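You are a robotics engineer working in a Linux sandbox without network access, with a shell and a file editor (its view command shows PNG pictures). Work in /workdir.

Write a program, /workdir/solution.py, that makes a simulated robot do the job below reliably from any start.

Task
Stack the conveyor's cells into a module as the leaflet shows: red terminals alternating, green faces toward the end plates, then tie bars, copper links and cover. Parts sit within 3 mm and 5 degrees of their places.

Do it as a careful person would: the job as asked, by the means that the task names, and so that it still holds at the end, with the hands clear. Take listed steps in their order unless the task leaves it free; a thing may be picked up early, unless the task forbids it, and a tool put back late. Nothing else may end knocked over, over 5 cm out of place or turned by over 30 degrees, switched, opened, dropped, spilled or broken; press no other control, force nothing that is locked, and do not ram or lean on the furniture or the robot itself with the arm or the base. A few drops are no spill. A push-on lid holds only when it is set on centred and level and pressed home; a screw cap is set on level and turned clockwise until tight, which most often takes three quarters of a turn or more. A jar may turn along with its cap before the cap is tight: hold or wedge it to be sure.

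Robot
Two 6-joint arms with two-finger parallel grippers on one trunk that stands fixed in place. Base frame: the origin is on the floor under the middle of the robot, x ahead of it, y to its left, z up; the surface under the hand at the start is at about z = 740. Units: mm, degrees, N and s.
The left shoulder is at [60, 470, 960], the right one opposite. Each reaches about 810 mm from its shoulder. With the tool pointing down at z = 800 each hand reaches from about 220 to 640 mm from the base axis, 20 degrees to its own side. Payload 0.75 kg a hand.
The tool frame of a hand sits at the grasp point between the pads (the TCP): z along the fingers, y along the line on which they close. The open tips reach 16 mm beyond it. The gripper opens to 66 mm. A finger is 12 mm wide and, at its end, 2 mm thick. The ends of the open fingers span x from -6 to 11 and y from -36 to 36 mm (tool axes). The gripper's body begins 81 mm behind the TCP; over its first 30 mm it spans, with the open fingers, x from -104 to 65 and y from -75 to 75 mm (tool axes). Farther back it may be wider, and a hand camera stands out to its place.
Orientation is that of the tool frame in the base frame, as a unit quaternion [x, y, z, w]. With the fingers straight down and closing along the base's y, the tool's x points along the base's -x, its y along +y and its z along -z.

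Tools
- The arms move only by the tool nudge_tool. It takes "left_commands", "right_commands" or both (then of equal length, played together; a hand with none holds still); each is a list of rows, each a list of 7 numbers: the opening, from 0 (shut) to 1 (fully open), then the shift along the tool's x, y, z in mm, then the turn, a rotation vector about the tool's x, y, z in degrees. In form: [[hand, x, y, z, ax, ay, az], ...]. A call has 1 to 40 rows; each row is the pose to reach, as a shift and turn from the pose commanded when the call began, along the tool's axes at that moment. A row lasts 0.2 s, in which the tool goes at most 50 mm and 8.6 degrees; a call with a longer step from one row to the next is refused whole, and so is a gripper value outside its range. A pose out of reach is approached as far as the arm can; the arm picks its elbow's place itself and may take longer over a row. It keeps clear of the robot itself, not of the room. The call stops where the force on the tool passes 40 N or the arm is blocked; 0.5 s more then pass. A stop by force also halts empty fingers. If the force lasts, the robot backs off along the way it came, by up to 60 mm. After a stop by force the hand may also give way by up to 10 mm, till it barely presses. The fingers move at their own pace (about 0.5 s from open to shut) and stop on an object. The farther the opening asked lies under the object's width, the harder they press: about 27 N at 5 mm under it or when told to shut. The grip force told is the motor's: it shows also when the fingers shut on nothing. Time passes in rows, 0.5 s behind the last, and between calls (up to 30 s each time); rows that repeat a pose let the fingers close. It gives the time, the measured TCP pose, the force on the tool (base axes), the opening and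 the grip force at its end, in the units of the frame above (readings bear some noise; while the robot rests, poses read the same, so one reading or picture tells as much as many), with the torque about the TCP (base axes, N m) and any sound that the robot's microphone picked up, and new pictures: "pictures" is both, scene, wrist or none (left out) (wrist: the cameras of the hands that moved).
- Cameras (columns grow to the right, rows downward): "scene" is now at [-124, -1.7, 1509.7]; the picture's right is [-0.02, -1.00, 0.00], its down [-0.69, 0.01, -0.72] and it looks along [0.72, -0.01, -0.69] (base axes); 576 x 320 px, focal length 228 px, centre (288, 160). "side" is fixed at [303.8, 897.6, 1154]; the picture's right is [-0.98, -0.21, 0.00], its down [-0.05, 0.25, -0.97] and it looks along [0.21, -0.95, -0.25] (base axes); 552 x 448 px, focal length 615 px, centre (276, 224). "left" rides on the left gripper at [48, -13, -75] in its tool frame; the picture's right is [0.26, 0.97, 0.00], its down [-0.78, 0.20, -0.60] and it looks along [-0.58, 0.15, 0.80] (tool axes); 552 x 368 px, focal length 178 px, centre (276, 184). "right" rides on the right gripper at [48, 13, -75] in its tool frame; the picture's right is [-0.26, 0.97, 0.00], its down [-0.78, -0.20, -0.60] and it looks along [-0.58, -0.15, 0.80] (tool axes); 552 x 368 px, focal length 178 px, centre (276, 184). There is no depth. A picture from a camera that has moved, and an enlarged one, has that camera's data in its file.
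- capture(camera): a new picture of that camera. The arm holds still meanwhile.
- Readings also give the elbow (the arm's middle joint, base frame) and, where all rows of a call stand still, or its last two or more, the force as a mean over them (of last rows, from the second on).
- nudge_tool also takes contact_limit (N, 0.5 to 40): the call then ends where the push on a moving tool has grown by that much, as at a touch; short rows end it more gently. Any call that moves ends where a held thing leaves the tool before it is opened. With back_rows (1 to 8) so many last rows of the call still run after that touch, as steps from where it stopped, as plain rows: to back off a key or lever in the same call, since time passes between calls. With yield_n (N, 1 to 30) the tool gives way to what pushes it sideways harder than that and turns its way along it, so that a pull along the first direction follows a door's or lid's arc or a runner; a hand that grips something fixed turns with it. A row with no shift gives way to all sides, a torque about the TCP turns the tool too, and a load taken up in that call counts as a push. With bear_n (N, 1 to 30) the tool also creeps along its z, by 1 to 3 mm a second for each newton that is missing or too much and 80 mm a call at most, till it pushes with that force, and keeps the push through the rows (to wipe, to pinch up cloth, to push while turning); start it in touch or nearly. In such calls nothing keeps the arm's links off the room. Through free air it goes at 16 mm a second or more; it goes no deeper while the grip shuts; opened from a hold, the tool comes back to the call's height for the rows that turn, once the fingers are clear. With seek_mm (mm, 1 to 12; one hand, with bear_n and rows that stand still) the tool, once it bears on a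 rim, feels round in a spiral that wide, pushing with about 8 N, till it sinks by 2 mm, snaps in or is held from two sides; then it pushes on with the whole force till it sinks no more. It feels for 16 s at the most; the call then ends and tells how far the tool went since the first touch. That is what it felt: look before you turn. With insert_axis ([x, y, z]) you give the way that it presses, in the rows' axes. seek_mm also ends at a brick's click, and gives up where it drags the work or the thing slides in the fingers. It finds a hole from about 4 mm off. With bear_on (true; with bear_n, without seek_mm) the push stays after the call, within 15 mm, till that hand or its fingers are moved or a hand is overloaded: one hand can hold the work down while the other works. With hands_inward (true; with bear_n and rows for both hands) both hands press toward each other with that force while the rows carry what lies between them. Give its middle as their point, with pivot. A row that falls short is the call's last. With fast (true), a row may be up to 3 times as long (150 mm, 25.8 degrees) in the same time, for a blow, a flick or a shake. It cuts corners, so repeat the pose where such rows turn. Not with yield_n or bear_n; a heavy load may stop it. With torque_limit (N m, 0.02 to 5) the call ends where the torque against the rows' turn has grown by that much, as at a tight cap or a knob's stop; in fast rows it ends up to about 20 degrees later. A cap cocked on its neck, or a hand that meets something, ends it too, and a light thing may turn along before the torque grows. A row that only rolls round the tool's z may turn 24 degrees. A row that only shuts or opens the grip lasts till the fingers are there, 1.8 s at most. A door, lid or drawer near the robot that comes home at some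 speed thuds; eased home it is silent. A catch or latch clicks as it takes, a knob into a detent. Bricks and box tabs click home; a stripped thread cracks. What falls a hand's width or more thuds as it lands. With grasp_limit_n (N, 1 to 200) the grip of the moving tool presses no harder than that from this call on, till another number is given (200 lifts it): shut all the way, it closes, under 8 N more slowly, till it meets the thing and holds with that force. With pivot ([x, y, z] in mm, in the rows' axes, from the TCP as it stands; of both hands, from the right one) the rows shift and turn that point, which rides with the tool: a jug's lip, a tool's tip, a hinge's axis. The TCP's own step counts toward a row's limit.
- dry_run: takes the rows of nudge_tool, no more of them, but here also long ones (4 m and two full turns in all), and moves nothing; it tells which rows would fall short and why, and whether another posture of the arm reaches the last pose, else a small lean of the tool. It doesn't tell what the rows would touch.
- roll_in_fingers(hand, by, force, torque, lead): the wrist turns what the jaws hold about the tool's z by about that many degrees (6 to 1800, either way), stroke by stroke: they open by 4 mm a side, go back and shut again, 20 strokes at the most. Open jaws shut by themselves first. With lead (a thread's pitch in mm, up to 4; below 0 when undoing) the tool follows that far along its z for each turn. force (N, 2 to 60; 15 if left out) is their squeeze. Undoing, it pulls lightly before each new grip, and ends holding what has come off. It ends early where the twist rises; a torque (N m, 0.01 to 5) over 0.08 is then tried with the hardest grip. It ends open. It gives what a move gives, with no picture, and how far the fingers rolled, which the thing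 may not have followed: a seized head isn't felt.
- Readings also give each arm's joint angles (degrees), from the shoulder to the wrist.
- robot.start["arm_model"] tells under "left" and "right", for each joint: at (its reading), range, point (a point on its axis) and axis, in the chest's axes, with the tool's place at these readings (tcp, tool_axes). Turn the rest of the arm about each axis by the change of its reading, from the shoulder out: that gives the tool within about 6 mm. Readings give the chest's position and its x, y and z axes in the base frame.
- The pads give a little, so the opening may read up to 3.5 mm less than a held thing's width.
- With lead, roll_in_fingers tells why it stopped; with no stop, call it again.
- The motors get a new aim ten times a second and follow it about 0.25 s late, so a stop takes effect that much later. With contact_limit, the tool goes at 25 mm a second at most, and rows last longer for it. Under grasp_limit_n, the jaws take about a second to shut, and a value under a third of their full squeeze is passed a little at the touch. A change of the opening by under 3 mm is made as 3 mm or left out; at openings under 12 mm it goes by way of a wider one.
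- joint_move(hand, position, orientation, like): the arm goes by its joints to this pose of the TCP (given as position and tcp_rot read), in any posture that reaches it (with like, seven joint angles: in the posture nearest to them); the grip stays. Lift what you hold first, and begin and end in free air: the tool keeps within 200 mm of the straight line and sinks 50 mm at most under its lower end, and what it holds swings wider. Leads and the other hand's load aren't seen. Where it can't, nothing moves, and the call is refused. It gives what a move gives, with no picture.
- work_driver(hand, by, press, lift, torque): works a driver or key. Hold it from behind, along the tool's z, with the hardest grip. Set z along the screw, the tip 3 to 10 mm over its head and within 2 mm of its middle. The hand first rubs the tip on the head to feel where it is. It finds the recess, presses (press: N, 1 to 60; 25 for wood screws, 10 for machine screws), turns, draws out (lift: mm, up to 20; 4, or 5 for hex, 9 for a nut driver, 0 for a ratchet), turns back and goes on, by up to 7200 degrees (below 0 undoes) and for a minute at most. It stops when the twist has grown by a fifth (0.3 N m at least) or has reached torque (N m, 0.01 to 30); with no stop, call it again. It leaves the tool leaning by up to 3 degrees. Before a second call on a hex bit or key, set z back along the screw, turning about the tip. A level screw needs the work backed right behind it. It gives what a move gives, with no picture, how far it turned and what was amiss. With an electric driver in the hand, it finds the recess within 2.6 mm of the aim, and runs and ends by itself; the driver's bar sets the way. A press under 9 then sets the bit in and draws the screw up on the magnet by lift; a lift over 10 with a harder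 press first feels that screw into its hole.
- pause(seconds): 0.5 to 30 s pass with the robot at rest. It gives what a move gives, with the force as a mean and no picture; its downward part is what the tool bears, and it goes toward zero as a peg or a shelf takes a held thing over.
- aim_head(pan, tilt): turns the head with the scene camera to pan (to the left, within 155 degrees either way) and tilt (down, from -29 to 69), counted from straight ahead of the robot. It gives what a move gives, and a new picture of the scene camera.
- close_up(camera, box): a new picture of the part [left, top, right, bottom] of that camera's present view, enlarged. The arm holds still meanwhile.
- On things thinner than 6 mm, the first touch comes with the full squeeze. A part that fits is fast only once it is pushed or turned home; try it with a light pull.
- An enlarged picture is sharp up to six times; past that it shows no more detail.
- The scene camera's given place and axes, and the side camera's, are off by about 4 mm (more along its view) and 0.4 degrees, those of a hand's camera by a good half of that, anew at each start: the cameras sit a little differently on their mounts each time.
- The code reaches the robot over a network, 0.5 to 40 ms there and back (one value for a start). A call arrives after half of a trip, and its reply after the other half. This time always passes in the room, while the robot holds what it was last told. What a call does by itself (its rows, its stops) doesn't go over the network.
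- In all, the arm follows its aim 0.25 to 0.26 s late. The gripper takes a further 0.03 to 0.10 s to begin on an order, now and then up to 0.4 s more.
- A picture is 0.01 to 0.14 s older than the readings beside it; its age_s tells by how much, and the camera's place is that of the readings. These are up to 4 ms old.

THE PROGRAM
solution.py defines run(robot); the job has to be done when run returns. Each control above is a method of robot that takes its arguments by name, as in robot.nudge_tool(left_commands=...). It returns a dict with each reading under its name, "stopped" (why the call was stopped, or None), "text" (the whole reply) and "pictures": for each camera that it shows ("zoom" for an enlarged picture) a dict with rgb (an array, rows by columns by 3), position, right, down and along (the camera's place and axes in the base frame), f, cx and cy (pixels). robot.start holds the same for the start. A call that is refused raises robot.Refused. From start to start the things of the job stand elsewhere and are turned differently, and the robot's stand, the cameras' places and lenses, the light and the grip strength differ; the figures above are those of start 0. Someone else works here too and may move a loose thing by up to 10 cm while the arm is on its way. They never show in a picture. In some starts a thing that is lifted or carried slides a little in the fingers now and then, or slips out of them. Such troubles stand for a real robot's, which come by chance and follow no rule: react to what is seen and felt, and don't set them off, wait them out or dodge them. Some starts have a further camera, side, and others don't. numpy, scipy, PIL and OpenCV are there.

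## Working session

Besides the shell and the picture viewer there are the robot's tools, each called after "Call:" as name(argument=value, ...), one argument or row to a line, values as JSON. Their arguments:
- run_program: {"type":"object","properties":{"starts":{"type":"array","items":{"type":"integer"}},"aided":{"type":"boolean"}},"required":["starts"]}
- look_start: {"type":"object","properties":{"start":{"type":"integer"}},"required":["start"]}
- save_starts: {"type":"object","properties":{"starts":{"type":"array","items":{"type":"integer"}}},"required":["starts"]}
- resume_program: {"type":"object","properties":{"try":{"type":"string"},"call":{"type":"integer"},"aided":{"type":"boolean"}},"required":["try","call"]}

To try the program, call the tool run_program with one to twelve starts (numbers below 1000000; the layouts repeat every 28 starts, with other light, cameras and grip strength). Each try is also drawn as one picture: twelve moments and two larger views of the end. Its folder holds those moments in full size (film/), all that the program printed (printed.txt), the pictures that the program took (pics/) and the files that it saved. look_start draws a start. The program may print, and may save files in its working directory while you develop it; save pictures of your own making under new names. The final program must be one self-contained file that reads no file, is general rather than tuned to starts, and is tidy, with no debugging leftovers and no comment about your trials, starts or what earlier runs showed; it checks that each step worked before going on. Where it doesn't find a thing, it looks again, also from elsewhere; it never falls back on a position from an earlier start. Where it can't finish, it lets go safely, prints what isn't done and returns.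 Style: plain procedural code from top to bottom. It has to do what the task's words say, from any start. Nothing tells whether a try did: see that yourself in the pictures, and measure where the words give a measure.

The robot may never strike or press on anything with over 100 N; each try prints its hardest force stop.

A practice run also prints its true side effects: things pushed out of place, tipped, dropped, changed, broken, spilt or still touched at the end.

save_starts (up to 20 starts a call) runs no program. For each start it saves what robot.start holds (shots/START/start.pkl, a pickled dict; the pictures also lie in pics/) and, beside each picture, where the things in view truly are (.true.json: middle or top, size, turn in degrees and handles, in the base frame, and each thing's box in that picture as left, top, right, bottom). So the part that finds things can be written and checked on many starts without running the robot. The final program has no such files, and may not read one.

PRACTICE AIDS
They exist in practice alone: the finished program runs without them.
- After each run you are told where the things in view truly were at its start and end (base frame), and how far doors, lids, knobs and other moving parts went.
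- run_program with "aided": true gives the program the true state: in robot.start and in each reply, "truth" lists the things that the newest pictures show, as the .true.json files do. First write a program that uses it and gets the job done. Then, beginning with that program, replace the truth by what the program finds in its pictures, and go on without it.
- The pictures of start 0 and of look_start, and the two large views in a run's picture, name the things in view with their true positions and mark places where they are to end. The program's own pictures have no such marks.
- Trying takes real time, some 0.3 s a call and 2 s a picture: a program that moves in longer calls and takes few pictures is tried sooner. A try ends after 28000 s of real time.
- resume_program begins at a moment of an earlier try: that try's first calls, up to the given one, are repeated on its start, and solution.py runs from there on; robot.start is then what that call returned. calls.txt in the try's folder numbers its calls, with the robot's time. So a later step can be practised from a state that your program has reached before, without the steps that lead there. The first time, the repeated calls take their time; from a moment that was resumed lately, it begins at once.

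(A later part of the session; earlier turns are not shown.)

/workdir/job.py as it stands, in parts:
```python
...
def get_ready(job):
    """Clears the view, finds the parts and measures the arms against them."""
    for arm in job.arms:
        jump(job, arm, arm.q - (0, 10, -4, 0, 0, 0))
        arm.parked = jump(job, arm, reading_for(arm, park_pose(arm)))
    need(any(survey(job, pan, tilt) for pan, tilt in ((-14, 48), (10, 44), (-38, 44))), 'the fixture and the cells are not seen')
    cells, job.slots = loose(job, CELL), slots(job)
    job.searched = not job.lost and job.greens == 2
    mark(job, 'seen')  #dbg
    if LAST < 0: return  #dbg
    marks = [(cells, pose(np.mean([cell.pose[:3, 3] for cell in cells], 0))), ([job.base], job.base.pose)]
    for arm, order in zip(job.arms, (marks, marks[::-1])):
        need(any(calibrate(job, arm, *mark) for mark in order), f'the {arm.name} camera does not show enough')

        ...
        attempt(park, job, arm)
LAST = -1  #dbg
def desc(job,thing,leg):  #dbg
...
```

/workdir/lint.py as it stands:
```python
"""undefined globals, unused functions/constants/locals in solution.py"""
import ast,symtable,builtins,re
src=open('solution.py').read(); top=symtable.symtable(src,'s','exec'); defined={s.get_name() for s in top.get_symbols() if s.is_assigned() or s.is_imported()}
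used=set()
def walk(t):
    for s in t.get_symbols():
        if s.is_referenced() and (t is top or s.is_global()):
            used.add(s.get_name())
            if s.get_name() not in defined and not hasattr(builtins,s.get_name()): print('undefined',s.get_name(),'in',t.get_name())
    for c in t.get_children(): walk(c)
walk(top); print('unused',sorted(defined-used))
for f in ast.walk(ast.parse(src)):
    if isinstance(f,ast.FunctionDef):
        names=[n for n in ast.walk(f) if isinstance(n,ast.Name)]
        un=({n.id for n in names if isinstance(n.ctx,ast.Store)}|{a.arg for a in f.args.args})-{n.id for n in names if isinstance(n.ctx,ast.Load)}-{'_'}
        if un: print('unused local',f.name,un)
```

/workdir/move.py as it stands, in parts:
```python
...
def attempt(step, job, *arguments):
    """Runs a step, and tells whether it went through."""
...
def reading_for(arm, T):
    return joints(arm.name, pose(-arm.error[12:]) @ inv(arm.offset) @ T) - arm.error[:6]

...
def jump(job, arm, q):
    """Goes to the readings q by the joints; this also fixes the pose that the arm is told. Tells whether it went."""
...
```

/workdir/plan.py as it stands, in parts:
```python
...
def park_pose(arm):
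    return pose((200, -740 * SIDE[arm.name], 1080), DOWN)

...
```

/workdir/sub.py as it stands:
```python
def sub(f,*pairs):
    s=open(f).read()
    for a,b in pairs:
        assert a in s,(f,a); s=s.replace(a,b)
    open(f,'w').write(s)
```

```bash
cd /workdir && cat vis.py dry.py top.py offline.py
```

```text
from itertools import product
from types import SimpleNamespace

import cv2
import numpy as np
from scipy.optimize import least_squares
from scipy.spatial.transform import Rotation

X, Y, Z = np.eye(3)

def turn(vector):
    """Rotation matrix of a rotation vector in degrees."""
    return Rotation.from_rotvec(np.asarray(vector, float), degrees=True).as_matrix()

def rotvec(matrix):
    return Rotation.from_matrix(matrix).as_rotvec(degrees=True)

def pose(position=(0, 0, 0), rotation=np.eye(3)):
    T = np.zeros(np.broadcast_shapes(np.shape(position)[:-1], np.shape(rotation)[:-2]) + (4, 4))
    T[..., :3, :3], T[..., :3, 3], T[..., 3, 3] = rotation, position, 1
    return T

def lifted(T, rise):
    return pose(np.multiply.outer(rise, Z)) @ T

def inv(T):
    return pose(-T[:3, :3].T @ T[:3, 3], T[:3, :3].T)

def apply(T, points):
    return np.asarray(points, float) @ T[:3, :3].T + T[:3, 3]

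def moved(T, step):
    """T shifted by step[:3] and turned about its own origin by step[3:], both in base axes."""
    return pose(T[:3, 3] + step[:3], turn(step[3:]) @ T[:3, :3])

def difference(A, B):
    """The step that moves B to A."""
    return np.r_[A[:3, 3] - B[:3, 3], rotvec(A[:3, :3] @ B[:3, :3].T)]

def lever(arm):
    """Maps a step about one point to the same step about the point that lies `arm` from it."""
    A = np.eye(6)
    A[:3, 3:] = np.cross(np.eye(3), arm).T * np.pi / 180
    return A

def unit(v):
    v = np.asarray(v, float)
    return v / np.maximum(np.linalg.norm(v, axis=-1, keepdims=True), 1e-9)

def project(pic, points):
    local = apply(inv(pic['pose']), points)
    return pic['centre'] + pic['f'] * local[..., :2] / np.maximum(local[..., 2:], 1e-3)

def rays(pic, pixels):
    flat = (np.asarray(pixels, float) - pic['centre']) / pic['f']
    return np.concatenate([flat, np.ones(flat.shape[:-1] + (1,))], -1) @ pic['pose'][:3, :3].T

def on_level(pic, pixels, z):
    d, eye = rays(pic, pixels), pic['pose'][:3, 3]
    return eye + d * ((z - eye[2]) / d[..., 2:])

def as_picture(p):
    axes = np.stack([p['right'], p['down'], p['along']], 1)
    u, _, v = np.linalg.svd(axes)
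    return {'rgb': p['rgb'], 'f': p['f'], 'centre': np.array([p['cx'], p['cy']]) - 0.5, 'pose': pose(p['position'], u @ v),
            'smooth': cv2.GaussianBlur(p['rgb'].astype(np.float32), (0, 0), 0.8)}

# Edge samples are rows of: point, tangent, outward direction, the normals of the two faces, colour step, weight.
ANY = (0, 0, 0)

def line(a, b, out, normal1, normal2, colour, spacing, weight=1.0, margin=1.0):
    a, b = np.array(a, float), np.array(b, float)
    length = np.linalg.norm(b - a)
    count = max(int(round((length - 2 * margin) / spacing)), 1)
    at = margin + (np.arange(count) + 0.5) / count * (length - 2 * margin)
    rest = np.r_[unit(b - a), unit(out), normal1, normal2, unit(colour), weight]
    return np.c_[a + at[:, None] * unit(b - a), np.tile(rest, (count, 1))]

def box(lo, hi, colour, spacing, bevel=0.0, weight=1.0, foot=False):
    """The edges of a box; those round its foot only if asked for."""
    ends, rows = np.array([lo, hi], float), []
    for k in range(3):
        i, j = (k + 1) % 3, (k + 2) % 3
        for si in (0, 1):
            for sj in (0, 1):
                n1, n2 = np.eye(3)[i] * (2 * si - 1), np.eye(3)[j] * (2 * sj - 1)
                if foot or min(n1[2], n2[2]) >= 0:
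                    a = np.zeros(3)
                    a[i], a[j], a[k] = ends[si, i], ends[sj, j], ends[0, k]
                    a -= 0.3 * bevel * (n1 + n2)
                    rows.append(line(a, a + np.eye(3)[k] * (ends[1, k] - ends[0, k]), n1 + n2, n1, n2, colour, spacing, weight, 1 + bevel))
    return np.vstack(rows)

def patch(corners, normal, colour, spacing, weight=1.0):
    """The outline of a flat convex patch of colour."""
    corners, rows = np.array(corners, float), []
    for a, b in zip(corners, np.roll(corners, -1, 0)):
        out = np.cross(b - a, normal)
        rows.append(line(a, b, out * np.sign(out @ (a - corners.mean(0))), normal, normal, colour, spacing, weight))
    return np.vstack(rows)

def rectangle(x0, x1, y0, y1, z, colour, spacing, weight=1.0):
    return patch([(x0, y0, z), (x1, y0, z), (x1, y1, z), (x0, y1, z)], Z, colour, spacing, weight)

def ring(centre, radius, colour, count=16, weight=1.0, normal=Z, across=X):
    a = np.arange(count)[:, None] * 2 * np.pi / count
    out = np.cos(a) * across + np.sin(a) * np.cross(normal, across)
    return np.c_[centre + radius * out, np.cross(normal, out), out, np.tile(np.r_[normal, normal, unit(colour), weight], (count, 1))]

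def hole(centre, radius, depth, colour, count=16, weight=1.0):
    """The outline of what is seen through an upright hole: parts of its upper and lower rims."""
    rows = []
    for z, up in ((0, Z), (-depth, -Z)):
        rim = ring(np.array(centre, float) + z * Z, radius, colour, count, weight)
        rim[:, 6:9] *= -1
        rim[:, 9:12], rim[:, 12:15] = up, rim[:, 6:9]
        rows.append(rim)
    return np.vstack(rows)

def rod(base, radius, height, colour, spacing, axis=Z, across=X, weight=1.0, sides=24):
    """The flanks of a round rod."""
    rows, step = [], 2 * np.pi / sides
    radial = lambda a: np.cos(a) * across + np.sin(a) * np.cross(axis, across)
    for a in np.arange(sides) * step:
        start = np.array(base, float) + radius * radial(a)
        rows.append(line(start, start + height * axis, radial(a), radial(a - step / 2), radial(a + step / 2), colour, spacing, weight))
    return np.vstack(rows)

def placed(edges, T):
    out = edges.copy()
    out[:, :15] = (edges[:, :15].reshape(-1, 3) @ T[:3, :3].T).reshape(-1, 15)
    out[:, :3] += T[:3, 3]
    return out

def hidden(eye, points, solids):
    """Which points lie behind one of the solids, each a pose with an array of boxes."""
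    blocked = np.zeros(len(points), bool)
    for T, boxes in solids:
        start = apply(inv(T), eye)
        way = apply(inv(T), points) - start
        way[np.abs(way) < 1e-9] = 1e-9
        t = (np.asarray(boxes, float)[None] - start) / way[:, None, None]
        enter, leave = t.min(2).max(2), t.max(2).min(2)
        blocked |= ((enter < leave) & (enter < 1) & (leave > 0)).any(1)
    return blocked

def visible_edges(pic, edges, T, solids):
    """Picks the edge samples in view; gives their rows, pixels, outward normals and sensitivity to a step of T."""
    e, eye = placed(edges, T), pic['pose'][:3, 3]
    view = unit(eye - e[:, :3])
    face1, face2 = (view * e[:, 9:12]).sum(1), (view * e[:, 12:15]).sum(1)
    flat = (e[:, 9:12] * e[:, 12:15]).sum(1) > 0.999
    keep = np.where(flat, face1 > 0.2, face1 * face2 < 0) & (np.abs((view * e[:, 3:6]).sum(1)) < 0.96)
    uv, size = project(pic, e[:, :3]), np.array(pic['rgb'].shape[1::-1])
    keep &= (uv > 3).all(1) & (uv < size - 4).all(1) & (-view @ pic['pose'][:3, 2] > 0.1)
    index = np.flatnonzero(keep)
    if 'mask' in pic:
        index = index[~pic['mask'][uv[index, 1].astype(int), uv[index, 0].astype(int)]]
    index = index[~hidden(eye, e[index, :3] + 0.9 * e[index, 6:9] + 0.6 * view[index], solids)]
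    e, uv = e[index], uv[index]
    along = unit(project(pic, e[:, :3] + 0.1 * e[:, 3:6]) - uv)
    normal = along[:, ::-1] * [1, -1]
    normal *= np.sign((normal * (project(pic, e[:, :3] + 0.1 * e[:, 6:9]) - uv)).sum(1))[:, None]
    local = apply(inv(pic['pose']), e[:, :3])
    slope = np.c_[normal, -(normal * local[:, :2]).sum(1) / local[:, 2]] * (pic['f'] / local[:, 2:]) @ pic['pose'][:3, :3].T
    return index, uv, normal, np.c_[slope, np.cross(e[:, :3] - T[:3, 3], slope) * np.pi / 180]

def edge_strength(pic, uv, normal, colour, reach):
    """How well the colour step of each sample shows at each pixel of its normal, from 0 to 1."""
    offsets = np.arange(-reach - 1, reach + 2)[None, :, None]
    def profile(side):
        at = (uv[:, None] + offsets * normal[:, None] + side * (normal[:, ::-1] * [1, -1])[:, None]).astype(np.float32)
        return cv2.remap(pic['smooth'], at[..., 0], at[..., 1], cv2.INTER_LINEAR, borderMode=cv2.BORDER_REPLICATE)
    left, right = profile(-1), profile(1)
    both = left + right
    step, cross = (both[:, :-2] - both[:, 2:]) / 4, (left - right)[:, 1:-1] / 2
    signed = colour.any(1)[:, None]
    value = np.where(signed, np.einsum('nsc,nc->ns', step, colour), np.linalg.norm(step, axis=2))
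    value = np.maximum(value - 0.4 * np.where(signed, np.abs(np.einsum('nsc,nc->ns', cross, colour)), np.linalg.norm(cross, axis=2)), 0)
    return value / (value + 6)

def find_edges(pics, edges, T, solids, reach):
    found = []
    for pic in pics:
        index, uv, normal, J = visible_edges(pic, edges, T, solids)
        if len(index):
            found.append((J, edges[index, 18], edge_strength(pic, uv, normal, edges[index, 15:18], reach)))
    return [np.concatenate(column) for column in zip(*found)] if found else None

def peaks(strength):
    """Strength at the local maxima, 0 elsewhere, and their places to a fraction of a pixel."""
    a, b, c = strength[:, :-2], strength[:, 1:-1], strength[:, 2:]
    top = (b > a) & (b >= c) & (b > 0.2)
    place = np.arange(b.shape[1]) - b.shape[1] // 2 + np.where(top, 0.5 * (a - c) / np.minimum(a - 2 * b + c, -1e-6), 0)
    return np.where(top, b, 0), place

def settle(J, weight, height, place, step, pull, precision, widths):
    """Robust least squares of a step against the nearest strong edges. Gives step, score and information."""
    rows = np.arange(len(J))
    for width in widths:
        miss = place - (J @ step)[:, None]
        merit = height ** 2 * np.exp(-0.5 * (miss / width) ** 2)
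        best = merit.argmax(1)
        w = weight * merit[rows, best] / max(width, 1.0) ** 2
        information = (J.T * w) @ J
        step = np.linalg.solve(information + precision, (J.T * w) @ place[rows, best] + precision @ pull)
    near = np.exp(-0.5 * (miss[rows, best] / 1.5) ** 2)
    return step, (weight * height[rows, best] * near).sum(), information, (weight * near * (height[rows, best] > 0)).sum() / weight.sum()

def fit(pics, model, guess, spread, others=()):
    """Fits a model's pose to the edges in the pictures, near a guess with the covariance `spread`.
    Gives the pose, the share of its edges that were found, and the information that the pictures held."""
    edges, boxes = model.edges, model.boxes
    precision, T = np.linalg.inv(spread), guess
    root = np.linalg.cholesky(spread)
    draws = np.random.default_rng(0).normal(size=(1500, 6)) @ root.T
    for scale in (1.0, 0.3, 0, 0):
        solids = [(T, boxes), *others]
        found = find_edges(pics, edges, T, solids, 6)
        if found is None:
            return guess, 0.0, np.zeros((6, 6))
        J, weight, strength = found
        pull, starts, blur = difference(guess, T), [np.zeros(6)], 1.5
        sway = scale * np.median(np.linalg.norm(J @ root, axis=1))
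        if sway > 1.2:
            reach = int(min(3.5 * sway + 6, 120))
            J, weight, strength = find_edges(pics, edges, T, solids, reach)
            blur = max(1.5, sway / 4)
            some = np.arange(0, len(J), len(J) // 400 + 1)
            wide = cv2.dilate(strength[some], np.ones((1, 2 * int(blur / 2) + 1)))
            wide = cv2.GaussianBlur(wide, (0, 1), blur)
            at = np.clip(np.rint(J[some] @ (scale * draws.T)).astype(int) + reach, 0, 2 * reach)
            score = weight[some] @ np.take_along_axis(wide, at, 1)
            starts += list(scale * draws[np.argsort(-score)[:6]])
        height, place = peaks(strength)
        widths = np.r_[np.geomspace(1.5 * blur, 1.2, 6), 1.0, 1.0]
        results = [settle(J, weight, height, place, s, pull, precision, widths) for s in starts]
        step, _, information, share = max(results, key=lambda r: r[1] - 0.5 * (r[0] - pull) @ precision @ (r[0] - pull))
        T = moved(T, step)
    return T, share, information

def spread(shift, tilt, yaw=None):
    return np.diag(np.r_[np.broadcast_to(shift, 3), tilt, tilt, tilt if yaw is None else yaw] ** 2.0)
"""dry run of go_on on surveyed states: dry.py starts..."""
import sys, os
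from offline import *
import job as J, find as F, contextlib
def state(s):
    for pre,label in (('025','seen'),('024','s0'),('022','end')):
        if os.path.exists('runs/%s_start%s'%(pre,s)):
            if pre=='024' and os.path.exists('runs/022_start%s'%s): continue
            job=load_job('runs/%s_start%s'%(pre,s),label); break
    for t in job.things:
        t.failures=[]; t.moved=False; t.green=bool(t.green)
        if t.kind is CELL: t.pose[2,3]=BELT
    job.robot=SimpleNamespace(Refused=KeyboardInterrupt); job.lost=[]; job.searched=True; job.greens=2; job.slots=slots(job); job.stack=[]
    job.conveyor=job.furniture[0][1][0]
    if pre=='022': job.table[0,0]=-193
    for a in job.arms: a.strength=11.0; a.error=np.zeros(15)
    return job
def take(job,arm,thing,grasp): job.cur=thing
def set_down(job,arm,goal): job.cur.pose=goal; job.cur.moved=True
def insert(job,arm,slot,seat): job.cur.pose=job.cur.home=min(slot.homes, key=lambda home: np.abs(home - seat).sum())
J.take,J.set_down,J.insert,J.park,J.make_room,J.inspect,J.search=take,set_down,insert,lambda *a:None,lambda *a:None,lambda *a:True,lambda *a:None
J.LAST=20
if __name__=='__main__':
  for s in sys.argv[1:]:
    job=state(s)
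    t0=time.time(); buf=io.StringIO()
    with contextlib.redirect_stdout(buf): J.go_on(job)
    open('tmp/dry%s.txt'%s,'w').write(buf.getvalue()); out=[]; n_=0
    for l in buf.getvalue().splitlines():
        if l.startswith('PLAN'):
            n_+=1; w=l.split(); n='C' if 'cell' in l else 'P' if 'plate' in l else 'B' if 'bar' in l else 'K' if 'link' in l else 'V'
            if n in 'CP' and (int(w[2][1:])>7 and '(' not in l or int(w[2][1:])>13) or n not in 'CP' and ('(' in l or int(w[2][1:])>9): out.append(n+':'+' '.join(w[1:5]))
        elif l.startswith(('NO','Not')): out.append(l[:60])
    print('**',s,'%.0fs'%(time.time()-t0),len(job.stack),'legs',n_,' | '.join(out),flush=True)
"""top view of states: top.py starts..."""
import sys
from dry import *
def top(job):
    im=np.full((560,1000,3),235,np.uint8); c=lambda p:np.rint(np.c_[450-p[:,1]*0.8-130,(820-p[:,0])*0.8]).astype(np.int32)
    for T,bs,col in [(T,b[:1],(200,200,120)) for T,b in job.furniture]+[(t.pose,t.kind.body if t.kind is not LINK else [((-24.5,-10,0),(24.5,10,2))],{'cell':(0,0,255),'copper link':(200,100,0),'cover':(255,120,0)}.get(t.kind.name,(60,60,60))) for t in job.things]:
        for b in bs: cv2.polylines(im,[cv2.convexHull(c(apply(T,list(product(*np.array(b).T)))))],True,col,1)
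    lo,hi=job.table; cv2.polylines(im,[c(apply(job.base.pose,[(lo[0],lo[1],0),(lo[0],hi[1],0),(hi[0],hi[1],0),(hi[0],lo[1],0)]))],True,(0,200,0),1)
    for h in SIDE:
        for r in (600,700): cv2.circle(im,tuple(int(v) for v in c(shoulder(h)[None])[0]),int(r*0.8),(255,160,160),1)
    return im
if __name__=='__main__':
    save('tmp/m.png',mont([top(state(s)) for s in sys.argv[1:]],2,sys.argv[1:],0.75))
"""offline helpers: job from a run's mark"""
import builtins, pickle, io, time
builtins.LOG=[]; builtins.keep=lambda *a,**k:None; builtins.mark=lambda *a:None
from job import *
from dev import load_run, overlay, save, mont
np.set_printoptions(suppress=True,linewidth=200,precision=2)
KINDS={k.name:k for k in (BASE,CELL,PLATE,BAR,LINK,COVER)}
class Unpk(pickle.Unpickler):
    def persistent_load(s,i): return KINDS.get(i)
def load_job(run,label): return Unpk(io.BytesIO(pickle.load(open(run+'/marks.pkl','rb'))[label][1])).load()
def show(run,calls,cols=3,sc=0.75,over=True,kinds=None):
    LOG,P=load_run(run); ims=[]
    for p in P:
        if p['call'] in calls:
            im=p['rgb'].copy(); th=[(KINDS[n],T) for n,T in p['things']]
            if over:
                for k,T in th:
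                    if kinds is None or k.name in kinds: im=overlay(p,k,T,[(U,j.boxes) for j,U in th if U is not T],im=im)
            ims.append((im,'%s %d'%(p['tag'],p['call'])))
    save('tmp/m.png',mont([i[0] for i in ims],cols,[i[1] for i in ims],sc))
def calls(run): return [(p['tag'][0],p['call']) for p in pickle.load(open(run+'/log.pkl','rb'))[1]]
```

```bash
cd /workdir && cat sub.py && python3 - <<'E'
from sub import sub
sub('job.py',("""        arm.parked = jump(job, arm, reading_for(arm, park_pose(arm)))
""","""        arm.parked = jump(job, arm, reading_for(arm, park_pose(arm)))
        attempt(park, job, arm)
"""),("LAST = -1  #dbg","LAST = 2  #dbg"))
E
./mk && python3 lint.py; grep -h "PLAN\|prepare" tmp/dry6.txt tmp/dry8.txt tmp/dry9.txt tmp/dry15.txt | grep -v "link\|cell\|bar" | head -60; nproc
```

```text
def sub(f,*pairs):
    s=open(f).read()
    for a,b in pairs:
        assert a in s,(f,a); s=s.replace(a,b)
    open(f,'w').write(s)
undefined ROBOT in persistent_load
undefined ROBOT in mark
undefined ROBOT in keep
undefined ROBOT in run
unused []
unused local persistent_id {'s'}
unused local persistent_load {'s'}
PLAN r c16 L52xa10 q50H>54H(128,-182,0) end plate [ 669.63 -126.15  740.  ]
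PLAN r c5 L8 q43>25 end plate [ 584.89 -269.89  740.  ]
  prepare end plate 44.2 43.2
PLAN r c43 L45a30 q59H>63H(167,-61,0) end plate [602.99 -27.91 740.  ]
  prepare end plate 16.2 16.2
  prepare cover 4.4 None
PLAN r c16 L30xa10 q47H>52H(168,-121,0) end plate [ 624.07 -149.62  740.  ]
PLAN r c9 L45 q42>50H end plate [ 624.48 -209.62  740.  ]
PLAN r c4 L8 q46>39 cover [ 582.14 -494.06  740.  ]
PLAN r c11 L45x q41>24(-172,-467,0) end plate [ 642.97 -249.86  740.  ]
PLAN r c4 L8 q0>21 end plate [ 286.8  -606.08  740.  ]
  prepare end plate inf 22.5
PLAN r c23 L52xa20 q55H>64H(107,-197,0) end plate [653.72 -42.14 740.  ]
  prepare end plate 5.2 None
  prepare cover 4.4 None
PLAN r c5 L23 q27>45H end plate [ 566.18 -335.44  740.  ]
PLAN r c4 L8 q46>41 cover [ 583.82 -549.65  740.  ]
PLAN r c11 L45x q39>24(-90,-468,0) end plate [ 659.46 -254.92  740.  ]
PLAN r c4 L8 q17>26 end plate [ 369.51 -655.79  740.  ]
  prepare end plate 60.8 34.7
PLAN r c35 L52a30 q56H>59H(167,-16,0) end plate [623.48 -27.61 740.  ]
  prepare end plate 12.5 10.6
PLAN r c11 L45x q39>24(-90,-468,0) end plate [ 626.29 -203.94  740.  ]
  prepare end plate 4.4 None
  prepare cover 4.4 None
PLAN r c4 L8 q17>44 end plate [ 369.51 -655.79  740.  ]
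PLAN r c4 L8 q51>33 cover [ 609.42 -516.12  740.  ]
PLAN r c10 L37 q48H>51 end plate [ 643.9  -230.18  740.  ]
  prepare end plate 36.1 22.6
PLAN r c23 L60a10 q60H>63H(186,-109,0) end plate [637.01 -24.41 740.  ]
  prepare end plate 10.7 10.7
  prepare cover 5.9 None
PLAN r c11 L23x q45H>50(85,-378,0) end plate [ 640.43 -251.69  740.  ]
PLAN r c5 L15 q34>48H end plate [ 538.89 -521.11  740.  ]
PLAN r c6 L8a5 q59>39 cover [ 655.23 -532.91  740.  ]
2
```

Call:
run_program(
  starts=[6,8,9,15],
)

```text
start 6: the program ran to its end; ended at 909 s after 631 calls; force stops 3, the hardest at 49 N; side effects: none; picture: runs/026_start6/film.png
truly, at the start (base frame, mm): green-faced short cell middle [333.0, 217.0, 842.0], turned -180.0 degrees; short cell middle [405.0, 217.0, 842.0], turned -180.0 degrees; short cell middle [477.0, 217.0, 842.0], turned -180.0 degrees; short cell middle [549.0, 217.0, 842.0], turned -180.0 degrees; short cell middle [333.0, 383.0, 842.0], turned -180.0 degrees; short cell middle [405.0, 383.0, 842.0], turned -180.0 degrees; short cell middle [549.0, 383.0, 842.0], turned -180.0 degrees; green-faced short cell middle [477.0, 383.0, 842.0], turned -180.0 degrees; eared end plate middle [667.0, -129.0, 802.0], turned 0.0 degrees; tie bar middle [399.0, -389.0, 745.0], turned -86.0 degrees; eared end plate middle [601.0, -31.0, 802.0], turned 12.0 degrees; tie bar middle [448.0, -402.0, 745.0], turned -87.0 degrees; copper link middle [295.0, -239.0, 745.0], turned -73.0 degrees; copper link middle [305.0, -92.0, 745.0], turned 117.0 degrees; copper link middle [323.0, -411.0, 745.0], turned -76.0 degrees; copper link middle [282.0, -488.0, 745.0], turned -83.0 degrees
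truly, at the end (base frame, mm): green-faced short cell middle [452.0, -185.0, 816.0], turned -90.0 degrees; short cell middle [405.0, 217.0, 842.0], turned -180.0 degrees; short cell middle [477.0, 217.0, 842.0], turned -180.0 degrees; short cell middle [549.0, 217.0, 842.0], turned -180.0 degrees; short cell middle [333.0, 383.0, 842.0], turned -180.0 degrees; short cell middle [405.0, 383.0, 842.0], turned -180.0 degrees; short cell middle [549.0, 383.0, 842.0], turned -180.0 degrees; green-faced short cell middle [477.0, 383.0, 842.0], turned -180.0 degrees; eared end plate middle [452.0, -207.0, 826.0], turned 90.0 degrees; tie bar middle [399.0, -389.0, 745.0], turned -86.0 degrees; eared end plate middle [598.0, -95.0, 802.0], turned 0.0 degrees; tie bar middle [448.0, -402.0, 745.0], turned -87.0 degrees; copper link middle [295.0, -239.0, 745.0], turned -73.0 degrees; copper link middle [305.0, -92.0, 745.0], turned 117.0 degrees; copper link middle [323.0, -411.0, 745.0], turned -76.0 degrees; copper link middle [282.0, -488.0, 745.0], turned -83.0 degrees

start 8: the program ran to its end; ended at 663 s after 470 calls; force stops 0; side effects: none; picture: runs/026_start8/film.png
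truly, at the start (base frame, mm): green-faced short cell middle [333.0, 167.0, 842.0], turned -180.0 degrees; short cell middle [405.0, 167.0, 842.0], turned -180.0 degrees; short cell middle [477.0, 167.0, 842.0], turned -180.0 degrees; short cell middle [549.0, 167.0, 842.0], turned -180.0 degrees; short cell middle [333.0, 333.0, 842.0], turned -180.0 degrees; short cell middle [405.0, 333.0, 842.0], turned -180.0 degrees; short cell middle [549.0, 333.0, 842.0], turned -180.0 degrees; green-faced short cell middle [477.0, 333.0, 842.0], turned -180.0 degrees; eared end plate middle [637.0, -251.0, 802.0], turned -14.0 degrees; tie bar middle [412.0, -447.0, 745.0], turned -90.0 degrees; eared end plate middle [648.0, -44.0, 802.0], turned 10.0 degrees; tie bar middle [446.0, -455.0, 745.0], turned -90.0 degrees; copper link middle [288.0, -150.0, 745.0], turned 119.0 degrees; copper link middle [332.0, -481.0, 745.0], turned 138.0 degrees; copper link middle [338.0, -386.0, 745.0], turned -162.0 degrees; copper link middle [374.0, -658.0, 745.0], turned 69.0 degrees
truly, at the end (base frame, mm): green-faced short cell middle [454.0, -235.0, 816.0], turned -90.0 degrees; short cell middle [405.0, 167.0, 842.0], turned -180.0 degrees; short cell middle [477.0, 167.0, 842.0], turned -180.0 degrees; short cell middle [549.0, 167.0, 842.0], turned -180.0 degrees; short cell middle [333.0, 333.0, 842.0], turned -180.0 degrees; short cell middle [405.0, 333.0, 842.0], turned -180.0 degrees; short cell middle [549.0, 333.0, 842.0], turned -180.0 degrees; green-faced short cell middle [477.0, 333.0, 842.0], turned -180.0 degrees; eared end plate middle [453.0, -257.0, 826.0], turned -90.0 degrees; tie bar middle [412.0, -447.0, 745.0], turned -90.0 degrees; eared end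 plate middle [563.0, -368.0, 802.0], turned -91.0 degrees; tie bar middle [443.0, -455.0, 745.0], turned -89.0 degrees; copper link middle [288.0, -150.0, 745.0], turned 119.0 degrees; copper link middle [332.0, -481.0, 745.0], turned 138.0 degrees; copper link middle [338.0, -386.0, 745.0], turned -162.0 degrees; copper link middle [374.0, -658.0, 745.0], turned 69.0 degrees

start 9: the program ran to its end; ended at 774 s after 535 calls; force stops 0; side effects: none; picture: runs/026_start9/film.png
truly, at the start (base frame, mm): green-faced short cell middle [333.0, 117.0, 842.0], turned -180.0 degrees; short cell middle [405.0, 117.0, 842.0], turned -180.0 degrees; short cell middle [477.0, 117.0, 842.0], turned -180.0 degrees; short cell middle [549.0, 117.0, 842.0], turned -180.0 degrees; short cell middle [333.0, 283.0, 842.0], turned -180.0 degrees; short cell middle [405.0, 283.0, 842.0], turned -180.0 degrees; short cell middle [549.0, 283.0, 842.0], turned -180.0 degrees; green-faced short cell middle [477.0, 283.0, 842.0], turned -180.0 degrees; eared end plate middle [651.0, -258.0, 802.0], turned 2.0 degrees; tie bar middle [411.0, -484.0, 745.0], turned -89.0 degrees; eared end plate middle [618.0, -31.0, 802.0], turned 0.0 degrees; tie bar middle [456.0, -519.0, 745.0], turned -89.0 degrees; copper link middle [295.0, -377.0, 745.0], turned 20.0 degrees; copper link middle [286.0, -307.0, 745.0], turned -89.0 degrees; copper link middle [307.0, -692.0, 745.0], turned 88.0 degrees; copper link middle [289.0, -551.0, 745.0], turned -98.0 degrees
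truly, at the end (base frame, mm): green-faced short cell middle [452.0, -285.0, 816.0], turned -90.0 degrees; short cell middle [405.0, 117.0, 842.0], turned -180.0 degrees; short cell middle [477.0, 117.0, 842.0], turned -180.0 degrees; short cell middle [549.0, 117.0, 842.0], turned -180.0 degrees; short cell middle [333.0, 283.0, 842.0], turned -180.0 degrees; short cell middle [405.0, 283.0, 842.0], turned -180.0 degrees; short cell middle [549.0, 283.0, 842.0], turned -180.0 degrees; green-faced short cell middle [477.0, 283.0, 842.0], turned -180.0 degrees; eared end plate middle [452.0, -307.0, 826.0], turned -90.0 degrees; tie bar middle [411.0, -484.0, 745.0], turned -89.0 degrees; eared end plate middle [355.0, -660.0, 802.0], turned 60.0 degrees; tie bar middle [456.0, -519.0, 745.0], turned -89.0 degrees; copper link middle [295.0, -377.0, 745.0], turned 20.0 degrees; copper link middle [286.0, -307.0, 745.0], turned -89.0 degrees; copper link middle [307.0, -692.0, 745.0], turned 88.0 degrees; copper link middle [289.0, -551.0, 745.0], turned -98.0 degrees

start 15: the program ran to its end; ended at 510 s after 257 calls; force stops 0; side effects: none; picture: runs/026_start15/film.png
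truly, at the start (base frame, mm): green-faced short cell middle [333.0, 167.0, 842.0], turned -180.0 degrees; short cell middle [405.0, 167.0, 842.0], turned -180.0 degrees; short cell middle [477.0, 167.0, 842.0], turned -180.0 degrees; short cell middle [549.0, 167.0, 842.0], turned -180.0 degrees; short cell middle [333.0, 333.0, 842.0], turned -180.0 degrees; short cell middle [405.0, 333.0, 842.0], turned -180.0 degrees; short cell middle [549.0, 333.0, 842.0], turned -180.0 degrees; green-faced short cell middle [477.0, 333.0, 842.0], turned -180.0 degrees; eared end plate middle [644.0, -226.0, 802.0], turned -24.0 degrees; tie bar middle [394.0, -452.0, 745.0], turned -89.0 degrees; eared end plate middle [636.0, -20.0, 802.0], turned -16.0 degrees; tie bar middle [481.0, -454.0, 745.0], turned -85.0 degrees; copper link middle [302.0, -278.0, 745.0], turned -98.0 degrees; copper link middle [359.0, -541.0, 745.0], turned 90.0 degrees; copper link middle [356.0, -626.0, 745.0], turned 115.0 degrees; copper link middle [418.0, -644.0, 745.0], turned 173.0 degrees
truly, at the end (base frame, mm): green-faced short cell middle [454.0, -234.0, 816.0], turned -90.0 degrees; short cell middle [405.0, 167.0, 842.0], turned -180.0 degrees; short cell middle [477.0, 167.0, 842.0], turned -180.0 degrees; short cell middle [549.0, 167.0, 842.0], turned -180.0 degrees; short cell middle [333.0, 333.0, 842.0], turned -180.0 degrees; short cell middle [405.0, 333.0, 842.0], turned -180.0 degrees; short cell middle [549.0, 333.0, 842.0], turned -180.0 degrees; green-faced short cell middle [477.0, 333.0, 842.0], turned -180.0 degrees; eared end plate middle [452.0, -257.0, 826.0], turned -90.0 degrees; tie bar middle [394.0, -452.0, 745.0], turned -89.0 degrees; eared end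 plate middle [644.0, -280.0, 802.0], turned 0.0 degrees; tie bar middle [481.0, -454.0, 745.0], turned -85.0 degrees; copper link middle [302.0, -278.0, 745.0], turned -98.0 degrees; copper link middle [359.0, -541.0, 745.0], turned 90.0 degrees; copper link middle [356.0, -626.0, 745.0], turned 115.0 degrees; copper link middle [418.0, -644.0, 745.0], turned 173.0 degrees
```

```bash
cd /workdir; for s in 6 8 9 15; do echo "--- $s"; grep -E "^==|PLAN|RESULT|STOP|>>|LOST|FOUND|FAILED|not seen|Error|Not done|carry:|prepare" runs/026_start$s/out.txt | cut -c1-220; done
```

```text
--- 6
== start call 0 t 0 wall 0 cpu 0 {}
== seen call 9 t 9 wall 22 cpu 6 {'joint_move': 8, 'aim_head': 2, 'close_up': 4}
== s0 call 42 t 86 wall 129 cpu 14 {'joint_move': 8, 'aim_head': 2, 'close_up': 24, 'nudge_tool': 80}
PLAN r c16 L52xa10 q49H>52H(128,-183,0) end plate [ 672.47 -126.57  740.  ]
PLAN r c5 L8 q41>33 end plate [ 586.87 -271.04  740.  ]
   >> 200 nudge_tool stopped in row 3 (right hand): the force on the tool passed its limit at 45 N (the readings are from after the stop); the commanded pose is now the measured one
STOP [ 454.39 -201.04  893.04] [  35.46   33.14   73.15   -2.09   81.74 -147.31] 7.7
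carry: stopped in row 3 (right hand): the force on the tool passed its limit at 45 N (the readings are from after the stop); the commanded pose is now the measured one
FAILED
PLAN r c4 L8 q3>33 end plate [ 365.95 -531.73  740.  ]
  held not seen 0.51 7.7
  held not seen 0.45 7.6
  held not seen 0.4 7.8
   >> 312 nudge_tool stopped in row 3 (right hand): the force on the tool passed its limit at 49 N (the readings are from after the stop); the commanded pose is now the measured one
STOP [ 490.   -196.22  887.77] [ 39.24  19.86 102.65 -30.57  33.4   64.76] 7.8
carry: stopped in row 3 (right hand): the force on the tool passed its limit at 49 N (the readings are from after the stop); the commanded pose is now the measured one
FAILED
PLAN r c4 L8 q6>24 end plate [ 367.32 -534.23  740.  ]
carry: the end plate does not go in
FAILED
PLAN r c5 L0 q4>28 end plate [ 362.91 -539.68  740.  ]
   >> 500 nudge_tool stopped in row 3 (right hand): the force on the tool passed its limit at 41 N (the readings are from after the stop); the commanded pose is now the measured one
STOP [ 450.17 -197.74  895.68] [35.33 26.56 83.52 -0.7  69.4  36.37] 8.0
carry: stopped in row 3 (right hand): the force on the tool passed its limit at 41 N (the readings are from after the stop); the commanded pose is now the measured one
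FAILED
PLAN r c5 L0 q5>28 end plate [ 372.65 -528.14  740.  ]
  RESULT end plate 0.84 [-0.25  2.73 -0.04]
== s1 call 548 t 770 wall 1301 cpu 29 {'joint_move': 11, 'aim_head': 2, 'close_up': 86, 'nudge_tool': 1173}
  prepare end plate 45.1 44.1
PLAN r c44 L45a30 q58H>61H(147,-3,0) end plate [605.1  -27.95 740.  ]
  prepare end plate 17.2 21.9
  prepare tie bar 4.4 None
  prepare tie bar 4.4 None
  prepare copper link 6.4 None
  prepare copper link 7.4 None
  prepare copper link 6.4 None
  prepare copper link 6.4 None
  prepare copper link 6.4 None
  prepare copper link 6.6 None
  prepare copper link 6.4 None
  prepare cover 4.4 None
== p call 567 t 800 wall 1350 cpu 32 {'joint_move': 11, 'aim_head': 2, 'close_up': 90, 'nudge_tool': 1216}
PLAN l c10 L15 q7>48H(-34,86,24) cell [333.21 217.85 790.  ]
PLAN r c8 L15 q46H>50Ht11/52 cell [422.26  -0.85 764.  ]
  RESULT cell 0.94 [-0.16 -0.8   0.07]
== end call 631 t 909 wall 1543 cpu 35 {'joint_move': 11, 'aim_head': 2, 'close_up': 103, 'nudge_tool': 1393}
--- 8
== start call 0 t 0 wall 0 cpu 0 {}
== seen call 9 t 9 wall 22 cpu 6 {'joint_move': 9, 'aim_head': 2, 'close_up': 3}
== s0 call 42 t 85 wall 126 cpu 14 {'joint_move': 9, 'aim_head': 2, 'close_up': 23, 'nudge_tool': 77}
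PLAN r c10 L37x q41>38(110,-227,0) end plate [ 642.94 -249.91  740.  ]
PLAN r c4 L8 q43>28 end plate [ 567.27 -366.64  740.  ]
carry: the end plate does not go in
FAILED
PLAN r c5 L0 q36>24 end plate [ 560.69 -365.18  740.  ]
LOST end plate [ 560.69 -365.18  740.  ]
carry: the end plate is no longer there
FAILED
FOUND end plate [ 543.71 -360.1   740.  ] 0.87 [-16.98   5.08   0.     0.     0.     2.37]
PLAN r c5 L15 q44>16 end plate [ 543.71 -360.1   740.  ]
  RESULT end plate 0.88 [ 0.77  3.22 -0.08]
== s1 call 371 t 493 wall 829 cpu 24 {'joint_move': 9, 'aim_head': 2, 'close_up': 58, 'nudge_tool': 735}
  prepare end plate 47.0 16.8
PLAN r c17 L60x q58H>61H(110,-227,0) end plate [653.87 -42.17 740.  ]
  prepare end plate 4.6 None
  prepare tie bar 4.4 None
  prepare tie bar 4.4 None
  prepare copper link 5.1 None
  prepare copper link 7.3 None
  prepare copper link 7.7 None
  prepare copper link 6.1 None
  prepare copper link 5.1 None
  prepare copper link 5.1 None
  prepare copper link 5.1 None
  prepare cover 4.4 None
== p call 391 t 524 wall 875 cpu 26 {'joint_move': 9, 'aim_head': 2, 'close_up': 61, 'nudge_tool': 777}
PLAN l c10 L8 q13>44H(-150,103,0) cell [336.14 168.08 790.  ]
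PLAN r c6 L8 q33>38Ht11/74 cell [307.27 -34.1  740.  ]
   >> 418 nudge_tool stopped in row 30 (right hand): the held thing left the tool; the commanded pose is now the measured one
STOP [ 461.87 -200.48  891.21] [36.69 36.43 68.79 -5.87 85.43 32.17] 0.0
carry: the part has slipped out of the fingers
FAILED
LOST cell [ 462.22 -217.41  799.29]
FOUND cell [ 458.18 -207.14  764.  ] 0.83 [ -4.04  10.27 -35.29  10.33   0.78   1.68]
PLAN r c8 L0a5 q32>33t11/81 cell [ 458.18 -207.14  764.  ]
  RESULT cell 0.91 [ 0.84 -0.51  0.09]
== end call 470 t 663 wall 1090 cpu 32 {'joint_move': 9, 'aim_head': 2, 'close_up': 75, 'nudge_tool': 971}
--- 9
== start call 0 t 0 wall 0 cpu 0 {}
== seen call 9 t 9 wall 23 cpu 7 {'joint_move': 9, 'aim_head': 2, 'close_up': 4}
== s0 call 40 t 83 wall 120 cpu 14 {'joint_move': 9, 'aim_head': 2, 'close_up': 22, 'nudge_tool': 71}
PLAN r c11 L45x q38>22(-90,-468,0) end plate [ 659.28 -254.95  740.  ]
PLAN r c4 L8 q15>17 end plate [ 367.16 -653.68  740.  ]
carry: the end plate does not go in
FAILED
PLAN r c5 L0 q10>21 end plate [ 364.85 -655.58  740.  ]
carry: the end plate does not go in
FAILED
PLAN r c5 L15 q20>13 end plate [ 370.71 -655.54  740.  ]
  RESULT end plate 0.9 [-0.45  2.9  -0.06]
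== s1 call 420 t 563 wall 957 cpu 23 {'joint_move': 9, 'aim_head': 2, 'close_up': 63, 'nudge_tool': 859}
  prepare end plate 42.3 29.0
PLAN r c29 L60a20 q59H>64H(187,-46,0) end plate [623.38 -27.64 740.  ]
  prepare end plate 10.9 9.9
PLAN r c10 L37x q40>19(-90,-468,0) end plate [ 644.91 -235.29  740.  ]
  prepare end plate 4.4 None
  prepare tie bar 4.4 None
  prepare tie bar 4.4 None
  prepare copper link 5.1 None
  prepare copper link inf 8.7
PLAN r c9 L8 q36>21(-111,-318,0) copper link [ 318.74 -146.72  740.  ]
  prepare copper link 4.5 None
  prepare copper link 7.1 None
  prepare copper link 5.5 None
  prepare copper link 6.1 None
  prepare copper link 5.0 None
  prepare copper link 6.0 None
  prepare cover 4.4 None
== p call 472 t 668 wall 1118 cpu 26 {'joint_move': 9, 'aim_head': 2, 'close_up': 72, 'nudge_tool': 1007}
PLAN l c10 L15 q16>49H(-154,102,0) cell [335.44 118.49 790.  ]
PLAN r c6 L8 q35>26t11/95 cell [304.25 -81.57 740.  ]
  RESULT cell 0.9 [-0.96 -0.15 -0.02]
== end call 535 t 774 wall 1302 cpu 30 {'joint_move': 9, 'aim_head': 2, 'close_up': 84, 'nudge_tool': 1176}
--- 15
== start call 0 t 0 wall 0 cpu 1 {}
== seen call 9 t 9 wall 19 cpu 6 {'joint_move': 7, 'aim_head': 2, 'close_up': 4}
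== s0 call 42 t 85 wall 120 cpu 14 {'joint_move': 7, 'aim_head': 2, 'close_up': 23, 'nudge_tool': 75}
PLAN r c12 L37 q49H>55(10,-49,24) end plate [ 646.43 -230.76  740.  ]
PLAN r c4 L8 q30>29 end plate [ 463.92 -190.32  764.  ]
   >> 75 nudge_tool stopped in row 7 (right hand): the held thing left the tool; the commanded pose is now the measured one
STOP [ 462.47 -190.8   911.35] [ 31.88  26.91  80.5    8.26  69.04 118.84] 0.0
carry: the part has slipped out of the fingers
FAILED
LOST end plate [ 464.31 -189.12  793.85]
FOUND end plate [ 460.21 -191.73  764.  ] 0.53 [ -4.1   -2.61 -29.85  -0.22   0.88   0.44]
PLAN r c4 L8 q35>20 end plate [ 460.21 -191.73  764.  ]
  RESULT end plate 0.91 [-0.45  2.53  0.16]
== s1 call 167 t 360 wall 529 cpu 60 {'joint_move': 8, 'aim_head': 2, 'close_up': 54, 'nudge_tool': 406}
  prepare end plate 37.4 23.9
PLAN r c24 L60a10 q61H>65H(189,-140,0) end plate [639.81 -24.41 740.  ]
  prepare end plate 10.6 10.6
  prepare tie bar 4.4 None
  prepare tie bar 4.4 None
  prepare copper link 5.4 None
  prepare copper link 8.2 None
  prepare copper link 5.5 None
  prepare copper link 5.1 None
  prepare copper link 8.6 None
  prepare copper link 5.1 None
  prepare copper link 5.1 None
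  prepare cover 6.2 None
== p call 182 t 390 wall 570 cpu 62 {'joint_move': 8, 'aim_head': 2, 'close_up': 56, 'nudge_tool': 442}
PLAN l c10 L8 q15>44H(-169,102,0) cell [335.1  164.44 790.  ]
PLAN r c6 L8 q31>38Ht11/72 cell [285.51 -39.44 740.  ]
  RESULT cell 0.95 [ 1.1  -0.51  0.02]
== end call 257 t 510 wall 765 cpu 65 {'joint_move': 8, 'aim_head': 2, 'close_up': 69, 'nudge_tool': 621}
```

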